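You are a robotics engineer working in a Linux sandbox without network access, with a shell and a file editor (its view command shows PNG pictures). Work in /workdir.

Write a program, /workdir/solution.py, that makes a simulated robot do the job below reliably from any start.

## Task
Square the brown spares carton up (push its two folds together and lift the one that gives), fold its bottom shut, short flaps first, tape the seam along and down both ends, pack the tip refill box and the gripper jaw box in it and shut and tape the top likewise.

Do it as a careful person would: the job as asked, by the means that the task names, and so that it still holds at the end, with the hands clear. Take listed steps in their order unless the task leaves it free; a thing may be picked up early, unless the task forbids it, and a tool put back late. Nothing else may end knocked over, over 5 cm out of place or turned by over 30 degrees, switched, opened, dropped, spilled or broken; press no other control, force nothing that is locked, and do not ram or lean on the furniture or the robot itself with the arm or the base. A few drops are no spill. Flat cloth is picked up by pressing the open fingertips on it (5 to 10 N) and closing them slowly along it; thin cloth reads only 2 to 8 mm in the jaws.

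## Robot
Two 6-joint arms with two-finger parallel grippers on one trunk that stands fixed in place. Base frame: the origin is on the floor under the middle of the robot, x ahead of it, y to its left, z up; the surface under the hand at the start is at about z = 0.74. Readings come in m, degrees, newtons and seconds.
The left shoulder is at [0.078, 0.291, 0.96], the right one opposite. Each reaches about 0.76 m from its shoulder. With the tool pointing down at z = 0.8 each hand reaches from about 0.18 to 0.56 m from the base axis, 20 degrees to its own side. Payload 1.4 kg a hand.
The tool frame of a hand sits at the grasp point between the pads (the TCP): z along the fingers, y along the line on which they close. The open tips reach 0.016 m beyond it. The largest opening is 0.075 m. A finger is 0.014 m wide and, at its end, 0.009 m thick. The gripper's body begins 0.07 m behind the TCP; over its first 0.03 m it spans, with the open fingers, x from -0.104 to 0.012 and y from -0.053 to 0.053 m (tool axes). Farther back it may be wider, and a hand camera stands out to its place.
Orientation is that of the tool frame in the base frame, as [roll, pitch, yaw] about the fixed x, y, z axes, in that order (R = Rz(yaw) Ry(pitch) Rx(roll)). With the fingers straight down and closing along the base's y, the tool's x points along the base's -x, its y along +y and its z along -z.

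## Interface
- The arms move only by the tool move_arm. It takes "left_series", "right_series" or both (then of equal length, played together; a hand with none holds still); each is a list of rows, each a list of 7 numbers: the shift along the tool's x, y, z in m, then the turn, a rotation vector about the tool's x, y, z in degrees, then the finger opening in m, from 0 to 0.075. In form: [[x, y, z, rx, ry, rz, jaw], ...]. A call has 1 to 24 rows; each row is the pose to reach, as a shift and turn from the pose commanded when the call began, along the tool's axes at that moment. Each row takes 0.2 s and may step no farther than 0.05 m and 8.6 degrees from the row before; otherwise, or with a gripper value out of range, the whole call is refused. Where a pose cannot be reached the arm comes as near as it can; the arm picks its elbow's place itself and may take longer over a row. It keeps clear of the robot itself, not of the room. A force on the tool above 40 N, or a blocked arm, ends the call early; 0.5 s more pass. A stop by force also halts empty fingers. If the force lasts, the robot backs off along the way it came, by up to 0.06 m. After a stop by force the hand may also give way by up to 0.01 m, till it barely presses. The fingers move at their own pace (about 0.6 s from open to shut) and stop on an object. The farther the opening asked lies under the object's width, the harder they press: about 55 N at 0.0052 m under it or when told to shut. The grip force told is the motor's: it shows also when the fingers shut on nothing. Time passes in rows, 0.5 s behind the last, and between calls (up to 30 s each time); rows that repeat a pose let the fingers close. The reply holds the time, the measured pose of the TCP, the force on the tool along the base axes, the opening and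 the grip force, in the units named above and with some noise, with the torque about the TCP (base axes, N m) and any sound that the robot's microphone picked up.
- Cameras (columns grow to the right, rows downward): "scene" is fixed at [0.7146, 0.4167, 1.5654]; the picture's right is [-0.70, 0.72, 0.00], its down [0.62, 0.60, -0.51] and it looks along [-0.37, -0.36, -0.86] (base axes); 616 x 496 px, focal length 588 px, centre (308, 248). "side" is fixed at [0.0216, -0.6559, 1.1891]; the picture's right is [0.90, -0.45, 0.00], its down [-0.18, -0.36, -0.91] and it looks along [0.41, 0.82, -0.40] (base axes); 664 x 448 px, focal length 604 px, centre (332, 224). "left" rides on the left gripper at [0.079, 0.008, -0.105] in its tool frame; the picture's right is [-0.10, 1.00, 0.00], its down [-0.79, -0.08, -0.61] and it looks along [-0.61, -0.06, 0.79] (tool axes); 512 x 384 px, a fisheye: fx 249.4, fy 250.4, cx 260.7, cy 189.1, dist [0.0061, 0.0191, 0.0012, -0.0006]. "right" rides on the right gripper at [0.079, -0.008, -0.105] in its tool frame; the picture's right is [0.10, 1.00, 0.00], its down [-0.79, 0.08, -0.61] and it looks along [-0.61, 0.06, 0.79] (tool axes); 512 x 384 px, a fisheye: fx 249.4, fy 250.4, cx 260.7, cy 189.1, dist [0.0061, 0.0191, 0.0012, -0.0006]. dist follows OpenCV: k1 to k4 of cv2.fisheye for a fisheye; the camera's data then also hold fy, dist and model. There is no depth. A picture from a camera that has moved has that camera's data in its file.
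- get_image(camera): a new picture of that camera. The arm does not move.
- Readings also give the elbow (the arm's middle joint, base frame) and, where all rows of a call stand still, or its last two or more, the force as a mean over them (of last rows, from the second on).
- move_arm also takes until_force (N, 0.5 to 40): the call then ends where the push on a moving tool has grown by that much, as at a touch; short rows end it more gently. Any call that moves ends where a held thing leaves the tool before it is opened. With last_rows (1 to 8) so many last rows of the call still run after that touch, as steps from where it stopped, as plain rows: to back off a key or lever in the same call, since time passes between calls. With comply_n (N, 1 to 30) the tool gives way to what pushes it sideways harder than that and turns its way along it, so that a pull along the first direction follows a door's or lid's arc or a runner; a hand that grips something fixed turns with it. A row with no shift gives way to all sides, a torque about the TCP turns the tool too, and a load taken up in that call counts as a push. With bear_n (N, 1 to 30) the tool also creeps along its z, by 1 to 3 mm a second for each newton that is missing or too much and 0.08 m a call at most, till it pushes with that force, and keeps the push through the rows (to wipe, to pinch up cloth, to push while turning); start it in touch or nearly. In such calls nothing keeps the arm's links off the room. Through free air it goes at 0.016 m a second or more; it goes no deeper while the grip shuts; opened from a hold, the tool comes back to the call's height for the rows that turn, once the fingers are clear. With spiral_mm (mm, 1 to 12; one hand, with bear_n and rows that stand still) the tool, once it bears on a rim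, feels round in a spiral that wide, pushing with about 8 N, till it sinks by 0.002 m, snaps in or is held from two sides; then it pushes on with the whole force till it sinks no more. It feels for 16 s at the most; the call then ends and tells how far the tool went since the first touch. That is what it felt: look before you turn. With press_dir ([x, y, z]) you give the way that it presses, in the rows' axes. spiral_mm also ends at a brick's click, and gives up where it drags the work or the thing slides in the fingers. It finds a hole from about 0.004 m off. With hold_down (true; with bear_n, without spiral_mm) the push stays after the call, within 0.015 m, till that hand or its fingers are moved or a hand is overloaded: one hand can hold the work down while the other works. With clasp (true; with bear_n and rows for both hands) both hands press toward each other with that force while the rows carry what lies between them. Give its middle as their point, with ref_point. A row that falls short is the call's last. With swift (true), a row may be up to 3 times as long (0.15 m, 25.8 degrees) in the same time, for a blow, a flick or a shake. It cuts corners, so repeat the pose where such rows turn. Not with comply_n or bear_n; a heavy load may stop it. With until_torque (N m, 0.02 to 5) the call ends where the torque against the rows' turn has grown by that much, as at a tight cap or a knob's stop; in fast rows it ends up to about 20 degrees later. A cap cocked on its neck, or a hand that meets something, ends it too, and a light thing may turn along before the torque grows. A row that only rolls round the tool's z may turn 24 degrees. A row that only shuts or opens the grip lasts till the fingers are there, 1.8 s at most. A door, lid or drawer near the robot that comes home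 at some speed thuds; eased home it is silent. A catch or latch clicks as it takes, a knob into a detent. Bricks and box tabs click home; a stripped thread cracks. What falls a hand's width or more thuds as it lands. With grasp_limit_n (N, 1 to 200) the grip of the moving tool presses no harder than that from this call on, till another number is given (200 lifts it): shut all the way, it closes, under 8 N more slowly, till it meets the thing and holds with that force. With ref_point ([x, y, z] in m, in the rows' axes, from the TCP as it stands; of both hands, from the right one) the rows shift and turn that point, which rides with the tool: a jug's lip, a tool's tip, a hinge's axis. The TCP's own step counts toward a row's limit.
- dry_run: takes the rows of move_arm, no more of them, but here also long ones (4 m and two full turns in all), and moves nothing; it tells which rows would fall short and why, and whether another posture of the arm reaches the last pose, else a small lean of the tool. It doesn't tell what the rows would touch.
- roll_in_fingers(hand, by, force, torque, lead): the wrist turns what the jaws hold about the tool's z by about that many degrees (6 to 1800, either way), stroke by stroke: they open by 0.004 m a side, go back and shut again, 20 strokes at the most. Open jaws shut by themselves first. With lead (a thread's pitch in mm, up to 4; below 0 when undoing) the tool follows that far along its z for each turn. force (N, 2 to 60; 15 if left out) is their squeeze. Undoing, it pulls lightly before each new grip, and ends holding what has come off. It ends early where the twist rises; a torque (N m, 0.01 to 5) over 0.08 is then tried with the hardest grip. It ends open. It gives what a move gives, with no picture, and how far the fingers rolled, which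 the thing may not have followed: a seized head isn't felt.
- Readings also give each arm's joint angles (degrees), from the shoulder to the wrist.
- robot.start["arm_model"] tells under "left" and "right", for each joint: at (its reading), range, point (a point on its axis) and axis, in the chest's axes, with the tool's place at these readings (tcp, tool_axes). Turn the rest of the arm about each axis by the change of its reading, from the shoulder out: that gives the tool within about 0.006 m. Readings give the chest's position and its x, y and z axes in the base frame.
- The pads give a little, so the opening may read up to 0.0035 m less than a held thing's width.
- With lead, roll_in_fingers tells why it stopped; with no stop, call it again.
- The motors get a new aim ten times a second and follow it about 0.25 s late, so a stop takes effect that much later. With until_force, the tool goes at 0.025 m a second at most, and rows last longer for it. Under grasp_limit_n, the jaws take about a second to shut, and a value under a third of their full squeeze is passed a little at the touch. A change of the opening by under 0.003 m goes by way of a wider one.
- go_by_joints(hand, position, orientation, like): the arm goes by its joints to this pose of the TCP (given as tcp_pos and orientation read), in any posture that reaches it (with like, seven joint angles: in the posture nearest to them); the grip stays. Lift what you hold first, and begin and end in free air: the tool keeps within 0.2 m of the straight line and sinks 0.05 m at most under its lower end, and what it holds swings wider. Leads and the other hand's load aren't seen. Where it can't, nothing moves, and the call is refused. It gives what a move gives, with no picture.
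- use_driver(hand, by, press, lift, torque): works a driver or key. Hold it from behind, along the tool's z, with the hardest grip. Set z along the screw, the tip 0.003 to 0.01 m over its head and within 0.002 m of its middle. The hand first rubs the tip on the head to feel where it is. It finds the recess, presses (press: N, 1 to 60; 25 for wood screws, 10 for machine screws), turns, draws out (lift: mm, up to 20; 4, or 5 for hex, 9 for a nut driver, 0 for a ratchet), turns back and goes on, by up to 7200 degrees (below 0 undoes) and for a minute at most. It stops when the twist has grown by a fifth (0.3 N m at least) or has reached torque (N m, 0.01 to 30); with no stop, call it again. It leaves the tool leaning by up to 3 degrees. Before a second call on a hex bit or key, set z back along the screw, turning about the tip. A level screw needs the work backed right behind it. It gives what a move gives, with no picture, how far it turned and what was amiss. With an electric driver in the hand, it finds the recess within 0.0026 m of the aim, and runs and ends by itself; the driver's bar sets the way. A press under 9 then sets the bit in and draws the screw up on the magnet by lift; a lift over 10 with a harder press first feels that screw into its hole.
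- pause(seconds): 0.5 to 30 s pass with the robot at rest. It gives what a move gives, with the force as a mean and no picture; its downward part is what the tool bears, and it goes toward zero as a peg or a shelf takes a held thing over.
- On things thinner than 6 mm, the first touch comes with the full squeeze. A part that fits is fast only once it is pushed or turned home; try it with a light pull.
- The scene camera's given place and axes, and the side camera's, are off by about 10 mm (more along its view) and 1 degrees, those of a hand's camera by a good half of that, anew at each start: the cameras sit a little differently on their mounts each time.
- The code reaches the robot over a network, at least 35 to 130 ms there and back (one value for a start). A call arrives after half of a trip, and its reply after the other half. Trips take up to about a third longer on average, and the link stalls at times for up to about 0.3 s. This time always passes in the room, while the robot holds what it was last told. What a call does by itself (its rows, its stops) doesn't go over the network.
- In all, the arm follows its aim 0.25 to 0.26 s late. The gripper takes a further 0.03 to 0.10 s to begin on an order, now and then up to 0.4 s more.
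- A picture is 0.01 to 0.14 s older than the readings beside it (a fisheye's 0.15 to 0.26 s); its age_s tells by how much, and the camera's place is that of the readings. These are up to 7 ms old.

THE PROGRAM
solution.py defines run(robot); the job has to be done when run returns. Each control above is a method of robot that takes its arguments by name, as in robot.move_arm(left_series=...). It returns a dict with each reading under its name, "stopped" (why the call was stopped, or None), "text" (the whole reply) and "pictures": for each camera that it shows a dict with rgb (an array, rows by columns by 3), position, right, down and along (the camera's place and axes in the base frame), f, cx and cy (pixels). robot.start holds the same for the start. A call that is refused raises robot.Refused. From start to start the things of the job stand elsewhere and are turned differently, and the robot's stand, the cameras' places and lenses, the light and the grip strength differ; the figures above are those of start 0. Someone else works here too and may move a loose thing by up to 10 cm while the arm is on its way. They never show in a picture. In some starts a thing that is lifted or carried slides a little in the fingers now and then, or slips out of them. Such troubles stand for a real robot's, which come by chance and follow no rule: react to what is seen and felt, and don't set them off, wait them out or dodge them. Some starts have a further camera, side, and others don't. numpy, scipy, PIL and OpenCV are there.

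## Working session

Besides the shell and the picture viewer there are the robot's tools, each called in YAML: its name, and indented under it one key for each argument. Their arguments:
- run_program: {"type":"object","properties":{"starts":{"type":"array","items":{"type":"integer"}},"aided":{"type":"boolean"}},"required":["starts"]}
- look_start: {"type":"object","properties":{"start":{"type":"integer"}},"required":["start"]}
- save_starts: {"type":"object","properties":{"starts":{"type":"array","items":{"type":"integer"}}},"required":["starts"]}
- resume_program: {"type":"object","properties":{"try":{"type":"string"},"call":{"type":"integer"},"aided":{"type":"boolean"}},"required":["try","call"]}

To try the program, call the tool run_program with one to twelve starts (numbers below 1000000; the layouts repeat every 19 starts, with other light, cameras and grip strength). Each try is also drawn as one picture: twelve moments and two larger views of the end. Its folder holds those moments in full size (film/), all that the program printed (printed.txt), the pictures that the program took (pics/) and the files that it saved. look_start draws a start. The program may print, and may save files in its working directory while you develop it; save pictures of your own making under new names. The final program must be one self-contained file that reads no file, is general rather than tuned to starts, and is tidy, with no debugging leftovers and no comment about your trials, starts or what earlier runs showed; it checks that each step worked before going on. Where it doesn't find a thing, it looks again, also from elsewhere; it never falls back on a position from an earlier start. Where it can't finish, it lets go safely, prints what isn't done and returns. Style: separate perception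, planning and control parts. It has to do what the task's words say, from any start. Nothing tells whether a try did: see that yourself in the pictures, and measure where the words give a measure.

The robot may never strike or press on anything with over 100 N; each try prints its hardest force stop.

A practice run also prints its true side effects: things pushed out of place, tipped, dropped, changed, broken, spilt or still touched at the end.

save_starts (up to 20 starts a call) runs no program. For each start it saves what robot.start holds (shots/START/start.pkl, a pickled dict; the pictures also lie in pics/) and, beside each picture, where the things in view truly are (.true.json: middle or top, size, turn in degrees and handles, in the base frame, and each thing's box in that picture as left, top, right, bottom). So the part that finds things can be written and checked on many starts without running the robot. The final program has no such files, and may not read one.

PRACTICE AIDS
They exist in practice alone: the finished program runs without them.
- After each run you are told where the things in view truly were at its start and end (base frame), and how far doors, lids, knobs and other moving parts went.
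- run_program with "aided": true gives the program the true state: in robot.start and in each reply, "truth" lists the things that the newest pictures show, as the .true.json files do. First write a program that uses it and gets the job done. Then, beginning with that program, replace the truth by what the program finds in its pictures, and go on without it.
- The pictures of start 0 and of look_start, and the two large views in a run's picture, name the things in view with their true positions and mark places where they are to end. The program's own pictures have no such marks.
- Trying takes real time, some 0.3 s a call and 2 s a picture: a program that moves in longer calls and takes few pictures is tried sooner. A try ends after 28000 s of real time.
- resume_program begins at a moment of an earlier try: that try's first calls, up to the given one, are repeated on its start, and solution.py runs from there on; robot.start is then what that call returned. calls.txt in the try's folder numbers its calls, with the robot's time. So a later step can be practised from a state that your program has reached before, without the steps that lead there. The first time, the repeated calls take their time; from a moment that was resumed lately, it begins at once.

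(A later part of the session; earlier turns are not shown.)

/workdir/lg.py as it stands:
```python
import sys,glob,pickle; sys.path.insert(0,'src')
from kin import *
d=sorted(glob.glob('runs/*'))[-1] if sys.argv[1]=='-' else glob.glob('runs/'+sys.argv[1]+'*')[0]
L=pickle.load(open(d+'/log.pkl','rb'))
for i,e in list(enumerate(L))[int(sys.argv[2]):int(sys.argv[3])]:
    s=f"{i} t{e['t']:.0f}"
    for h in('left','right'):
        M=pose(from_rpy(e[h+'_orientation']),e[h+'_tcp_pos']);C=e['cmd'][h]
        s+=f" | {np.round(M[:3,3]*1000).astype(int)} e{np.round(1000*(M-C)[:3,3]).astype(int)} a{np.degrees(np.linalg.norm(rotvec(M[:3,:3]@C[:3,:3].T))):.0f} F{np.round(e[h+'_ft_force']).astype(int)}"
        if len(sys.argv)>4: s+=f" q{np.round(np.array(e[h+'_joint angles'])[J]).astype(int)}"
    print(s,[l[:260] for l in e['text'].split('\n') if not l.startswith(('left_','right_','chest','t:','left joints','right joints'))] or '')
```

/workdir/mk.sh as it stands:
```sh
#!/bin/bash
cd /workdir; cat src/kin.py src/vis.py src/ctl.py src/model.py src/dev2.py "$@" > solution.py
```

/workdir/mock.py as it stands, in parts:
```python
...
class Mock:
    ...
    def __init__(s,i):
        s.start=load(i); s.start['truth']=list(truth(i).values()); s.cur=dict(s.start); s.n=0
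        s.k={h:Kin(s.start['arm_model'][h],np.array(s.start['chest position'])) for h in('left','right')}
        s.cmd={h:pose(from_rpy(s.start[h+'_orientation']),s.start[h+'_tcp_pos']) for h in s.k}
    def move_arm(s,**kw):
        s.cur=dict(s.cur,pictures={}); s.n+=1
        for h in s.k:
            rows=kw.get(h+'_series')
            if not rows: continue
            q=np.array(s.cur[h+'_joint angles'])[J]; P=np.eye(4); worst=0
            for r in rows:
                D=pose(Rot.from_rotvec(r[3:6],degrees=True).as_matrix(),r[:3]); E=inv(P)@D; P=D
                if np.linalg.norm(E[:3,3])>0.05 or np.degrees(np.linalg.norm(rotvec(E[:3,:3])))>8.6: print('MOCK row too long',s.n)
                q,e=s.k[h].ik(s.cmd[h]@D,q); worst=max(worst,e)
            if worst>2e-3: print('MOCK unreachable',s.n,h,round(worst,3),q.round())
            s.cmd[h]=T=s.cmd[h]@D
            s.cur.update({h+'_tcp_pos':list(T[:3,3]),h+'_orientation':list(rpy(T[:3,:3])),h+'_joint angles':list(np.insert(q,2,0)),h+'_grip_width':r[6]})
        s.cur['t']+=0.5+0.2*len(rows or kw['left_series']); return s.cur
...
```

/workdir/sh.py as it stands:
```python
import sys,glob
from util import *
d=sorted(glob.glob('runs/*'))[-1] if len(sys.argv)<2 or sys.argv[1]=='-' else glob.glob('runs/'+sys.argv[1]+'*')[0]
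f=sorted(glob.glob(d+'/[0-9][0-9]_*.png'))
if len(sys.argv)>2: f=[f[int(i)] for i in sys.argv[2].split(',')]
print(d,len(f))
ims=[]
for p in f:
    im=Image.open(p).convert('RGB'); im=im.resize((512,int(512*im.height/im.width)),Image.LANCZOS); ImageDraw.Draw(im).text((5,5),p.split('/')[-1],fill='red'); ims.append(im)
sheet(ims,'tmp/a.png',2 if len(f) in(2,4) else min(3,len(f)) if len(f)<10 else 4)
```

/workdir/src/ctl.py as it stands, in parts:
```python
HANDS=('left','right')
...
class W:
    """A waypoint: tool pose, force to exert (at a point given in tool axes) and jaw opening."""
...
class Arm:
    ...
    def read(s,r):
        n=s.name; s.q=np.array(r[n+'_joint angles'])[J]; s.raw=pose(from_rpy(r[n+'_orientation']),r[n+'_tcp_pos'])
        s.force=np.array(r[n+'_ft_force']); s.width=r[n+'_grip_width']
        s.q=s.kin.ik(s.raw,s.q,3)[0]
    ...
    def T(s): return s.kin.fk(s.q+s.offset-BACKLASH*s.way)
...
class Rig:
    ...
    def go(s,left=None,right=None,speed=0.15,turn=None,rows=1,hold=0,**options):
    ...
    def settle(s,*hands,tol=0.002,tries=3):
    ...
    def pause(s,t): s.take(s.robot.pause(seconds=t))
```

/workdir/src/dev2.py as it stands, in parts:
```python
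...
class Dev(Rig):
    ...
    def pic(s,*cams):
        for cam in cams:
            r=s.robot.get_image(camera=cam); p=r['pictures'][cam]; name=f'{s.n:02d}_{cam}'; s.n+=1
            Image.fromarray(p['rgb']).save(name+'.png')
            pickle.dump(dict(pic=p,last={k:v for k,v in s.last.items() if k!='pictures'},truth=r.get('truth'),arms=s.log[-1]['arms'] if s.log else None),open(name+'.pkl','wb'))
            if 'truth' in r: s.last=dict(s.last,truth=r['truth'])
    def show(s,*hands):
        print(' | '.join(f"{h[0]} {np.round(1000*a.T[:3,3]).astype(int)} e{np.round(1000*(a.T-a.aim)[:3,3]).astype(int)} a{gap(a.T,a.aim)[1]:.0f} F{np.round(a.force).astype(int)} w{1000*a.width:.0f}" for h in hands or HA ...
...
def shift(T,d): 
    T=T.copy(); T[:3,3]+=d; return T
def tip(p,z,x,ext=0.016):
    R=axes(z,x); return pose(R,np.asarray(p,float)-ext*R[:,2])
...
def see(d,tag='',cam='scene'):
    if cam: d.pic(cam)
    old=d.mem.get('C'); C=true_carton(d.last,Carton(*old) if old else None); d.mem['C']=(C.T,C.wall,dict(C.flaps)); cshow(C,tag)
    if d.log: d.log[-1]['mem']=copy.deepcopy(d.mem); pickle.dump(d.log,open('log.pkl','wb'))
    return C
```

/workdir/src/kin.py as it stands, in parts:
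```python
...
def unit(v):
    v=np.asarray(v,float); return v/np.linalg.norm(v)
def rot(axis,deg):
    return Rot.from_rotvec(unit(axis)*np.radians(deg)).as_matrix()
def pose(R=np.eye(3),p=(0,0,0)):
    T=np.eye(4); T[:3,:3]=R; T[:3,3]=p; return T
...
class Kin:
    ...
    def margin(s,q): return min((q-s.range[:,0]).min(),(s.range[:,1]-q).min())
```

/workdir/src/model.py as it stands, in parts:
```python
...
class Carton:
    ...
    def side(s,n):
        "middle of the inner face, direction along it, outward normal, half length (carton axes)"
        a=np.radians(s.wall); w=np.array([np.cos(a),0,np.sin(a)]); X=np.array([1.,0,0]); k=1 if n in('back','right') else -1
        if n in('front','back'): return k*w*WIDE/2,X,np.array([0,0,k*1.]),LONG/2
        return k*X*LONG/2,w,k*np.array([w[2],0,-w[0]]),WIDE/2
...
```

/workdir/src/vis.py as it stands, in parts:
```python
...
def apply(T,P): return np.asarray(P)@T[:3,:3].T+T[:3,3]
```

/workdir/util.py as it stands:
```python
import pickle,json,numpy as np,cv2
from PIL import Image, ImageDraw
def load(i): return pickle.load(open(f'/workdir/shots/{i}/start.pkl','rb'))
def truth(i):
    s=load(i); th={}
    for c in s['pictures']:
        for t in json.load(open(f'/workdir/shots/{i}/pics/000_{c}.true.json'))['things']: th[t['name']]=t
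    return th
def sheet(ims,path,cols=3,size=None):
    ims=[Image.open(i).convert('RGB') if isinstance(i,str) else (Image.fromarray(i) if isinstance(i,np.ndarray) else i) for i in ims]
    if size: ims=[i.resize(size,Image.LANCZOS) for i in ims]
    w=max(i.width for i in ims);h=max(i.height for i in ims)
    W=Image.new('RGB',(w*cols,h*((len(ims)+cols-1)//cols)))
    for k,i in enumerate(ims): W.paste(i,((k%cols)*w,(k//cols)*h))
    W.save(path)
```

run_program:
  starts: [1]
  aided: true

```text
start 1: the program ran to its end; ended at 61 s after 46 calls; force stops 0; side effects: spares right is still touched; spares back is still touched; spares left is still touched; picture: runs/019_start1/film.png
truly, at the start (base frame, m): brown spares carton middle [0.455, 0.088, 0.742], turned -106.0 degrees; tip refill box middle [0.516, 0.347, 0.761], turned 1.0 degrees; brown spares carton inside top [0.412, 0.1, 0.813], turned -106.0 degrees; gripper jaw box middle [0.578, -0.242, 0.758], turned -132.0 degrees; blue tape gun middle [0.38, -0.329, 0.769], turned -82.0 degrees; brown spares carton right wall middle [0.407, -0.081, 0.744], turned to 2.0 degrees (shut 90.0, open 0.0); brown spares carton right bottom flap middle [0.328, -0.058, 0.744], turned to -0.0 degrees (shut 90.0, open 0.0); brown spares carton right top flap middle [0.486, -0.103, 0.744], turned to -0.0 degrees (shut 90.0, open 0.0); brown spares carton back wall middle [0.417, -0.047, 0.751], turned to 178.0 degrees (shut 90.0, open 0.0); brown spares carton back bottom flap middle [0.334, -0.023, 0.751], turned to 0.0 degrees (shut 90.0, open 0.0); brown spares carton left bottom flap middle [0.385, 0.144, 0.748], turned to 0.0 degrees (shut 90.0, open 0.0)
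truly, at the end (base frame, m): brown spares carton middle [0.449, 0.102, 0.742], turned -106.0 degrees; tip refill box middle [0.516, 0.347, 0.761], turned 1.0 degrees; brown spares carton inside top [0.406, 0.114, 0.813], turned -106.0 degrees; gripper jaw box middle [0.578, -0.242, 0.758], turned -132.0 degrees; brown spares carton left wall middle [0.46, 0.141, 0.771], turned to 21.4 degrees (shut 90.0, open 0.0); brown spares carton right wall middle [0.403, -0.063, 0.767], turned to 21.4 degrees (shut 90.0, open 0.0); brown spares carton back wall middle [0.414, -0.023, 0.797], turned to 158.6 degrees (shut 90.0, open 0.0); brown spares carton right top flap middle [0.483, -0.085, 0.767], turned to -0.0 degrees (shut 90.0, open 0.0); brown spares carton left top flap middle [0.539, 0.119, 0.771], turned to 0.0 degrees (shut 90.0, open 0.0); brown spares carton left bottom flap middle [0.381, 0.163, 0.771], turned to 0.0 degrees (shut 90.0, open 0.0); brown spares carton right bottom flap middle [0.324, -0.04, 0.767], turned to -0.0 degrees (shut 90.0, open 0.0); brown spares carton back top flap middle [0.497, -0.047, 0.797], turned to 0.0 degrees (shut 90.0, open 0.0); brown spares carton front top flap middle [0.532, 0.079, 0.742], turned to 0.1 degrees (shut 90.0, open 0.0); brown spares carton back bottom flap middle [0.331, 0.0, 0.797], turned to 0.0 degrees (shut 90.0, open 0.0); brown spares carton front bottom flap middle [0.366, 0.125, 0.742], turned to 0.1 degrees (shut 90.0, open 0.0); blue tape gun middle [0.38, -0.329, 0.769], turned -82.0 degrees
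truly, parts that move: brown spares carton right wall turns from 90 (shut) to 0 (open) degrees: 2 at the start, 2 to 21.4 on the way, 21.4 at the end; brown spares carton right bottom flap turns from 90 (shut) to 0 (open) degrees: -0 at the start, -0 to -0 on the way, -0 at the end; brown spares carton right top flap turns from 90 (shut) to 0 (open) degrees: -0 at the start, -0 to -0 on the way, -0 at the end; brown spares carton back wall turns from 90 (shut) to 0 (open) degrees: 178 at the start, 158.6 to 178 on the way, 158.6 at the end; brown spares carton back bottom flap turns from 90 (shut) to 0 (open) degrees: 0 at the start, 0 to 0 on the way, 0 at the end; brown spares carton left bottom flap turns from 90 (shut) to 0 (open) degrees: 0 at the start, 0 to 0 on the way, 0 at the end; brown spares carton left wall turns from 90 (shut) to 0 (open) degrees: 2 at the start, 2 to 21.4 on the way, 21.4 at the end; brown spares carton left top flap turns from 90 (shut) to 0 (open) degrees: 0 at the start, 0 to 0 on the way, 0 at the end
start [436  20 746] yaw-106 uz-0.00 v[ 0.96 -0.27 -0.  ] wall2 B:f0,r-0,b0,l0 T:f0,r-0,b0,l0
l [488 213 786] e[-3 -2  2] a1 F[0 0 0] w0 | r [ 375 -162  790] e[-9  0 -2] a2 F[0 0 0] w30
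touch 0.0004 -0.0001
meet -0.1166 0.2414 h 0.007
l [483 193 760] e[ -6 -15   6] a3 F[ 5 22  8] w0 | r [ 402 -126  825] e[11 12 16] a3 F[ -8 -25   2] w33
N30 [440  33 772] yaw-105 uz0.15 v[ 0.97 -0.26  0.  ] wall2 B:f0,r-0,b0,l0 T:f0,r-0,b0,l0
touch 0.0014 0.0004
meet -0.1191 0.2395 h 0.0058
l [486 195 760] e[ -4 -15   5] a2 F[ 8 24  9] w0 | r [ 404 -123  825] e[12 13 17] a3 F[ -7 -25   2] w32
N30 [436  37 772] yaw-105 uz0.15 v[ 0.97 -0.25 -0.  ] wall2 B:f0,r-0,b0,l0 T:f0,r-0,b0,l0
touch 0.0055 0.0008
meet -0.108 0.2384 h 0.0117
l [430  90 787] e[ -57 -109   28] a21 F[ 0 -1  0] w0 | r [429 -40 896] e[38 94 82] a27 F[ 1  0 -1] w30
N30 [431  28 746] yaw-105 uz0.00 v[ 0.97 -0.26 -0.  ] wall2 B:f0,r-0,b0,l0 T:f0,r-0,b0,l0
touch 0.0014 0.0005
meet -0.1206 0.2395 h 0.0044
l [489 206 755] e[-1 -6  0] a2 F[ 3 11  6] w0 | r [ 397 -126  815] e[ 5 10  9] a1 F[ -4 -11   0] w31
N18 [431  36 769] yaw-106 uz0.02 v[ 0.96 -0.27 -0.01] wall17 B:f0,r-0,b0,l0 T:f0,r-0,b0,l0
```

```bash
cd /workdir; tail -4 runs/019_start1/calls.txt; cat > exp8.py <<'E'
RESUME='019_start1'
def run(robot):
    d=Dev(robot); C=see(d,'start',None); u=unit(C.T[:3,0]*[1,1,0]); v=np.cross(Z,u)
    def H(tilt,sg,p,jaw=0):
        s,k=np.sin(np.radians(tilt)),np.cos(np.radians(tilt))
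        return tip(p+(sg*u*k+Z*s)*jaw/2,sg*u*s-Z*k,-v)
    pl=apply(d.arm['left'].T,[0,0,0.016]); pr=apply(d.arm['right'].T,[0,0,0.016])-(-u*0.866+Z*0.5)*0.015
    cs=lambda a:0.14*(u*np.cos(np.radians(a))+Z*np.sin(np.radians(a)))
    foot=apply(C.T,C.side('front')[0]+[0.105,0,0]); print('tips',(pl-foot)@np.c_[u,v,Z],(pr-foot-cs(C.wall))@np.c_[u,v,Z])
    base=pr-cs(C.wall); base[2]=0.744+(pr-foot-cs(C.wall))[2]
    for a,N in((30,10),(45,9),(60,8),(75,8),(90,8),(100,8)):
        p=base+cs(a); f=unit(p-pl)*N; tl=np.interp(a,(45,100),(30,45))
        d.go(W(H(tl,1,pl),f*[1,1,0]-3*Z),W(H(30,-1,p,0.03),-f),speed=0.04); d.pause(1); d.show(); C=see(d,str(a),None)
    d.pic('scene','side')
E
./mk.sh exp8.py
```

```text
43 59.4 s move_arm
44 60.5 s move_arm
45 60.7 s get_image
46 61.1 s get_image
```

resume_program:
  try: "019_start1"
  call: 46
  aided: true

```text
start 1: the program ran to its end; ended at 84 s after 16 calls; force stops 0; side effects: spares right is still touched; picture: runs/020_start1/film.png
truly, at the start (base frame, m): brown spares carton middle [0.455, 0.088, 0.742], turned -106.0 degrees; tip refill box middle [0.516, 0.347, 0.761], turned 1.0 degrees; brown spares carton inside top [0.412, 0.1, 0.813], turned -106.0 degrees; gripper jaw box middle [0.578, -0.242, 0.758], turned -132.0 degrees; blue tape gun middle [0.38, -0.329, 0.769], turned -82.0 degrees; brown spares carton right wall middle [0.407, -0.081, 0.744], turned to 2.0 degrees (shut 90.0, open 0.0); brown spares carton right bottom flap middle [0.328, -0.058, 0.744], turned to -0.0 degrees (shut 90.0, open 0.0); brown spares carton right top flap middle [0.486, -0.103, 0.744], turned to -0.0 degrees (shut 90.0, open 0.0); brown spares carton back wall middle [0.417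, -0.047, 0.751], turned to 178.0 degrees (shut 90.0, open 0.0); brown spares carton back bottom flap middle [0.334, -0.023, 0.751], turned to 0.0 degrees (shut 90.0, open 0.0); brown spares carton left bottom flap middle [0.385, 0.144, 0.748], turned to 0.0 degrees (shut 90.0, open 0.0)
truly, at the end (base frame, m): brown spares carton middle [0.479, 0.089, 0.742], turned -107.0 degrees; tip refill box middle [0.516, 0.347, 0.761], turned 1.0 degrees; brown spares carton inside top [0.436, 0.102, 0.813], turned -107.0 degrees; gripper jaw box middle [0.578, -0.242, 0.758], turned -132.0 degrees; brown spares carton left wall middle [0.511, 0.192, 0.814], turned to 90.9 degrees (shut 90.0, open 0.0); brown spares carton right wall middle [0.448, -0.012, 0.814], turned to 90.9 degrees (shut 90.0, open 0.0); brown spares carton right bottom flap middle [0.369, 0.012, 0.814], turned to 0.0 degrees (shut 90.0, open 0.0); brown spares carton left top flap middle [0.59, 0.167, 0.814], turned to 1.1 degrees (shut 90.0, open 0.0); brown spares carton left bottom flap middle [0.432, 0.216, 0.814], turned to -0.0 degrees (shut 90.0, open 0.0); brown spares carton right top flap middle [0.527, -0.036, 0.814], turned to 0.0 degrees (shut 90.0, open 0.0); brown spares carton back wall middle [0.48, 0.091, 0.885], turned to 89.1 degrees (shut 90.0, open 0.0); brown spares carton back bottom flap middle [0.397, 0.117, 0.885], turned to -0.0 degrees (shut 90.0, open 0.0); brown spares carton back top flap middle [0.562, 0.066, 0.886], turned to -1.1 degrees (shut 90.0, open 0.0); brown spares carton front top flap middle [0.562, 0.063, 0.742], turned to 0.7 degrees (shut 90.0, open 0.0); brown spares carton front bottom flap middle [0.397, 0.114, 0.742], turned to 0.6 degrees (shut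 90.0, open 0.0); leaflet middle [0.739, 0.114, 0.873], turned -89.0 degrees
truly, parts that move: brown spares carton right wall turns from 90 (shut) to 0 (open) degrees: 2 at the start, 2 to 135 on the way, 90.9 at the end; brown spares carton right bottom flap turns from 90 (shut) to 0 (open) degrees: -0 at the start, -0 to -0 on the way, 0 at the end; brown spares carton right top flap turns from 90 (shut) to 0 (open) degrees: -0 at the start, -0 to 0.1 on the way, 0 at the end; brown spares carton back wall turns from 90 (shut) to 0 (open) degrees: 178 at the start, 45 to 178 on the way, 89.1 at the end; brown spares carton back bottom flap turns from 90 (shut) to 0 (open) degrees: 0 at the start, 0 to 0 on the way, -0 at the end; brown spares carton left bottom flap turns from 90 (shut) to 0 (open) degrees: 0 at the start, 0 to 0 on the way, -0 at the end; brown spares carton left wall turns from 90 (shut) to 0 (open) degrees: 2 at the start, 2 to 135 on the way, 90.9 at the end; brown spares carton left top flap turns from 90 (shut) to 0 (open) degrees: 0 at the start, 0 to 1.2 on the way, 1.1 at the end
start [462  45 812] yaw-106 uz0.00 v[ 0.96 -0.28 -0.  ] wall78 B:f1,r0,b-0,l-0 T:f1,r0,b-1,l1
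tips [-0.245 -0.014  0.003] [ 0.033 -0.012 -0.045]
l [508 214 766] e[14  9  6] a6 F[-4  0  0] w0 | r [ 389 -168  821] e[ 5 15 31] a7 F[0 0 0] w30
30 [463  45 812] yaw-106 uz0.00 v[ 0.96 -0.28 -0.  ] wall78 B:f1,r0,b-0,l-0 T:f1,r0,b-1,l1
l [511 217 767] e[17 12  6] a7 F[-1  0  1] w0 | r [ 390 -153  840] e[ 0  8 21] a3 F[ 0  0 -1] w30
45 [463  45 812] yaw-106 uz0.00 v[ 0.96 -0.28 -0.  ] wall78 B:f1,r0,b-0,l-0 T:f1,r0,b-1,l1
l [518 230 771] e[24 25 11] a9 F[-4  0  2] w0 | r [ 399 -128  859] e[ 1  5 18] a2 F[0 0 0] w30
60 [463  45 812] yaw-106 uz0.00 v[ 0.96 -0.28 -0.  ] wall78 B:f1,r0,b-0,l-0 T:f1,r0,b-1,l1
l [520 231 771] e[25 25 11] a10 F[-4  0  0] w0 | r [404 -97 870] e[-3  4 14] a2 F[-2 -1  0] w30
75 [463  45 812] yaw-106 uz-0.00 v[ 0.96 -0.28 -0.  ] wall78 B:f1,r0,b-0,l-0 T:f1,r0,b-1,l1
l [523 234 770] e[28 27 11] a10 F[-2  0  0] w0 | r [416 -61 873] e[-1  5 13] a2 F[-2 -1  0] w30
90 [472  70 814] yaw-106 uz-0.00 v[ 0.96 -0.28  0.  ] wall89 B:f1,r0,b-0,l-0 T:f1,r0,b-1,l1
STOP 
['left hand out of reach, approached as far as the arm can: row 4 (row 4: joint 4 at its end (1 is at the shoulder); short by 0.003 m and 0.0 degrees)']
l [526 237 771] e[2 0 2] a1 F[-1  1  1] w0 | r [421 -39 868] e[ 0 -1  0] a0 F[0 0 0] w30
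100 [480  90 814] yaw-107 uz0.00 v[ 0.96 -0.29  0.  ] wall91 B:f1,r0,b-0,l-0 T:f1,r0,b-1,l1
```

```bash
cd /workdir; python3 sh.py
```

```text
runs/020_start1 2
```

View /workdir/tmp/a.png

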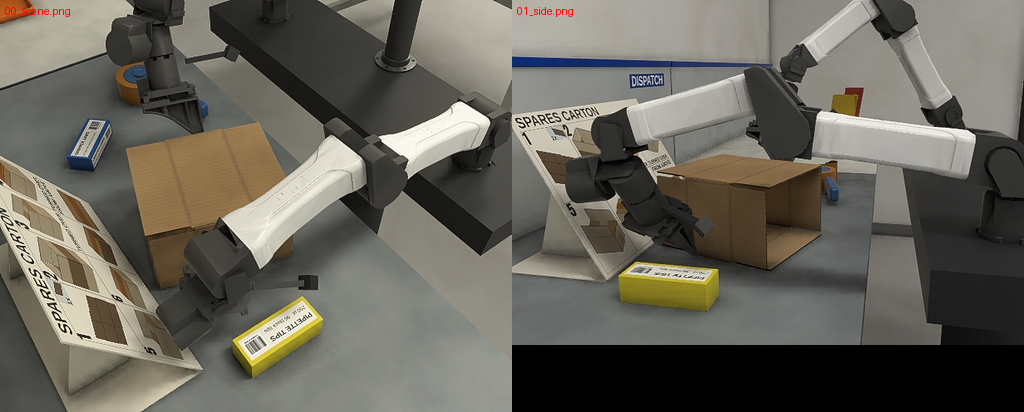

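```bash
cd /workdir; diff <(head -46 runs/020_start1/calls.txt) runs/019_start1/calls.txt | head; sed -n 44,50p runs/020_start1/calls.txt; ls runs/020_start1/film;  python3 lg.py 019 30 50 | cut -c1-130
```

```text
3,28c3,28
< 3 6.3 s move_arm
< 4 8.3 s move_arm
< 5 9.3 s move_arm
< 6 11.1 s move_arm
< 7 12.1 s move_arm
< 8 13.2 s move_arm
< 9 14.4 s move_arm
< 10 15.5 s move_arm
< 11 16.5 s move_arm
44 60.6 s move_arm
45 60.8 s get_image
46 61.1 s get_image
47 63.4 s move_arm
48 65.0 s pause
49 66.7 s move_arm
50 68.4 s pause
00_0s.png
01_6s.png
02_17s.png
03_22s.png
04_32s.png
05_38s.png
06_50s.png
07_56s.png
08_70s.png
09_77s.png
10_84s.png
11_84s.png
30 t44 | [463 152 778] e[-24 -47  18] a11 F[-3  1  0] | [411 -88 852] e[19 47 38] a12 F[-1  0 -1] 
31 t45 | [454 137 782] e[-32 -63  23] a15 F[-2  0  1] | [416 -74 865] e[24 60 51] a16 F[-1  0 -1] 
32 t46 | [447 122 787] e[-40 -77  28] a18 F[-2  0  0] | [419 -61 877] e[27 74 63] a20 F[ 1 -1 -1] 
33 t47 | [437 108 790] e[-50 -92  31] a21 F[-2  1  1] | [421 -49 889] e[30 86 75] a24 F[ 0  0 -1] 
34 t48 | [431  92 797] e[ -55 -107   38] a24 F[ 0 -1  0] | [425 -35 905] e[ 33 100  91] a28 F[ 1  0 -1] 
35 t50 | [460 162 774] e[-27 -37  15] a13 F[0 0 0] | [414 -99 800] e[23 38 26] a11 F[0 0 0] 
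36 t52 | [482 218 768] e[-10   2   4] a6 F[-2 -1  0] | [ 386 -152  780] e[ 2 10  8] a5 F[ 1  0 -1] 
37 t52 | [490 220 761] e[-1  4  7] a3 F[-3  0  8] | [ 383 -156  769] e[-1  6  8] a4 F[ 0 -1  6] 
38 t53 | [490 220 761] e[-1  4  7] a3 F[-3  0  7] | [ 383 -155  770] e[-1  7  8] a4 F[ 0 -2  4] 
39 t55 | [490 210 762] e[ 5 15  7] a5 F[3 9 5] | [ 398 -131  774] e[ 8 10 11] a4 F[-3 -3  3] 
40 t57 | [488 211 762] e[-2 -1  7] a2 F[-1  6  3] | [ 399 -129  775] e[8 9 9] a3 F[-2 -7  1] 
41 t58 | [488 210 762] e[-2 -1  7] a2 F[0 8 4] | [ 394 -124  818] e[ 2 12 12] a3 F[-3 -9 -1] 
42 t59 | [487 209 762] e[-3 -2  7] a2 F[ 1 11  5] | [ 394 -122  819] e[ 2 13 13] a3 F[ -3 -11  -1] 
43 t60 | [487 208 762] e[-3 -4  7] a3 F[ 3 11  6] | [ 396 -119  822] e[ 4 16 16] a3 F[ -4 -11   0] 
```

```bash
cd /workdir
python3 - <<'E'
s=open('mock.py').read()
s=s.replace("s.start['truth']=list(truth(i).values()); s.cur","s.start['truth']=list(truth(i).values())\n        if len(sys.argv)>2:\n            L=pickle.load(open(f'/workdir/runs/{sys.argv[2]}/log.pkl','rb')); e=[e for e in L if len(sys.argv)<4 or e['t']<=float(sys.argv[3])+0.05][-1]; s.start.update(e)\n        s.cur")
s=s.replace("    def move_arm(","        if len(sys.argv)>2: s.cmd={h:e['arms'][h]['cmd'] for h in s.k}\n    def move_arm(")
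s=s.replace("            if worst>2e-3","            lowest=s.k[h].margin(q)\n            if worst>2e-3")
open('mock.py','w').write(s)
E
cat > exp8.py <<'E'
RESUME='020_start1'
def tool_on(T,local): return T@local
def run(robot):
    d=Dev(robot); C=see(d,'start',None); u=unit(C.T[:3,0]*[1,1,0]); v=np.cross(Z,u); L,R=d.arm['left'],d.arm['right']
    d.go(W(shift(L.aim,-0.03*u+0.06*Z),jaw=0.06),W(shift(R.aim,0.04*u+0.01*Z),jaw=0)); d.pause(3); C=see(d,'free')
    u=unit(C.T[:3,0]*[1,1,0]); v=np.cross(Z,u); A=pose(np.c_[u,v,Z],C.T[:3,3]); b=np.radians(33); X=np.array([1.,0,0]); r=unit([0,1,-1.])
    left=lambda A,g:A@tip(-X*(0.109+g),X*np.cos(b)+r*np.sin(b),-(X*np.sin(b)-r*np.cos(b)))
    def right(A,g):
        u=A[:3,0]; return tip(A[:3,3]+u*(0.109+g),-u*0.7-Z*0.7,-np.cross(Z,u))
    both=lambda A,g,N:(W(left(A,g),N*A[:3,0]),W(right(A,g),-N*A[:3,0]))
    d.go(*both(shift(A,0.05*Z),0.04,0)); d.go(*both(A,0.03,0)); d.settle(*HANDS); d.go(*both(A,0.005,0),speed=0.03); d.go(*both(A,0.005,8),speed=0.03); d.show(); see(d,'clasped')
    def carry(path):
        p=[both(B,0.005,8) for B in path]; d.go([w[0] for w in p],[w[1] for w in p],speed=0.06,turn=4); d.show()
    yaw0=np.degrees(np.arctan2(u[1],u[0])); at=lambda p,yaw,roll:pose(rot(Z,yaw)@rot(X,-roll),p)
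    carry([shift(A,0.03*Z)]); see(d,'lifted')
    carry([at([0.41,0.02,0.88],-90,15),at([0.40,0,0.91],-75,45)]); see(d,'half')
    carry([at([0.39,-0.02,0.90],-60,70),at([0.39,-0.02,0.885],-50,90)]); see(d,'up')
    B=at([0.39,-0.02,0.86],-50,90); carry([B]); see(d,'down')
    d.go(*both(B,0.005,0),speed=0.03); d.go(*both(B,0.04,0),speed=0.05); see(d,'released'); d.pause(5); see(d,'5s','side')
E
./mk.sh exp8.py; python3 mock.py 1 020_start1 | grep -i -E "mock|reach|Error"; tail -1 runs/020_start1/calls.txt
```

```text
out of reach left 0.051 [ -6.  74.  26.  86.  53. -27.]
62 84.3 s get_imageTraceback (most recent call last):
  File "/workdir/mock.py", line 32, in <module>
    m=Mock(int(sys.argv[1])); runpy.run_path('/workdir/solution.py')['run'](m); print('mock ok',m.n,m.cur['t'])
                              ~~~~~~~~~~~~~~~~~~~~~~~~~~~~~~~~~~~~~~~~~~~~~^^^
  File "/workdir/solution.py", line 260, in run
    d.go(W(shift(L.aim,-0.03*u+0.06*Z),jaw=0.06),W(shift(R.aim,0.04*u+0.01*Z),jaw=0)); d.pause(3); C=see(d,'free')
    ~~~~^^^^^^^^^^^^^^^^^^^^^^^^^^^^^^^^^^^^^^^^^^^^^^^^^^^^^^^^^^^^^^^^^^^^^^^^^^^^^
  File "/workdir/solution.py", line 126, in go
    return s.play(plan,**options)
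           ~~~~~~^^^^^^^^^^^^^^^^
  File "/workdir/solution.py", line 147, in play
    s.take(reply)
    ~~~~~~^^^^^^^
  File "/workdir/solution.py", line 199, in take
    s.log.append(dict(arms={h:{k:copy.copy(getattr(s.arm[h],k)) for k in KEEP} for h in HANDS},mem=copy.deepcopy(s.mem),cmd={h:s.arm[h].aim for h in HANDS},**{k:v for k,v in r.items() if k!='pictures'})); pickle.dump(s.log,open('log.pkl','wb'))
                 ~~~~^^^^^^^^^^^^^^^^^^^^^^^^^^^^^^^^^^^^^^^^^^^^^^^^^^^^^^^^^^^^^^^^^^^^^^^^^^^^^^^^^^^^^^^^^^^^^^^^^^^^^^^^^^^^^^^^^^^^^^^^^^^^^^^^^^^^^^^^^^^^^^^^^^^^^^^^^^^^^^^^^^^^^^^^^^^^^^^^^^^^^
TypeError: dict() got multiple values for keyword argument 'arms'
```

```bash
cd /workdir && ls && wc -l src/*.py *.py
```

```text
cal.py
cal2.py
exp1.py
exp2.py
exp2_sq.py
exp3.py
exp4.py
exp5.py
exp6.py
exp7.py
exp8.py
fitf.py
fitk.py
lg.py
mk.sh
mock.py
pics
runs
sh.py
shots
solution.py
src
start0
tmp
util.py
   90 src/ctl.py
   93 src/dev.py
   70 src/dev2.py
   43 src/kin.py
   22 src/model.py
   30 src/vis.py
   39 cal.py
   28 cal2.py
   14 exp1.py
   28 exp2.py
   28 exp2_sq.py
   17 exp3.py
   13 exp4.py
   11 exp5.py
   18 exp6.py
   25 exp7.py
   19 exp8.py
   17 fitf.py
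   21 fitk.py
   11 lg.py
   32 mock.py
   10 sh.py
  274 solution.py
   15 util.py
  968 total
```

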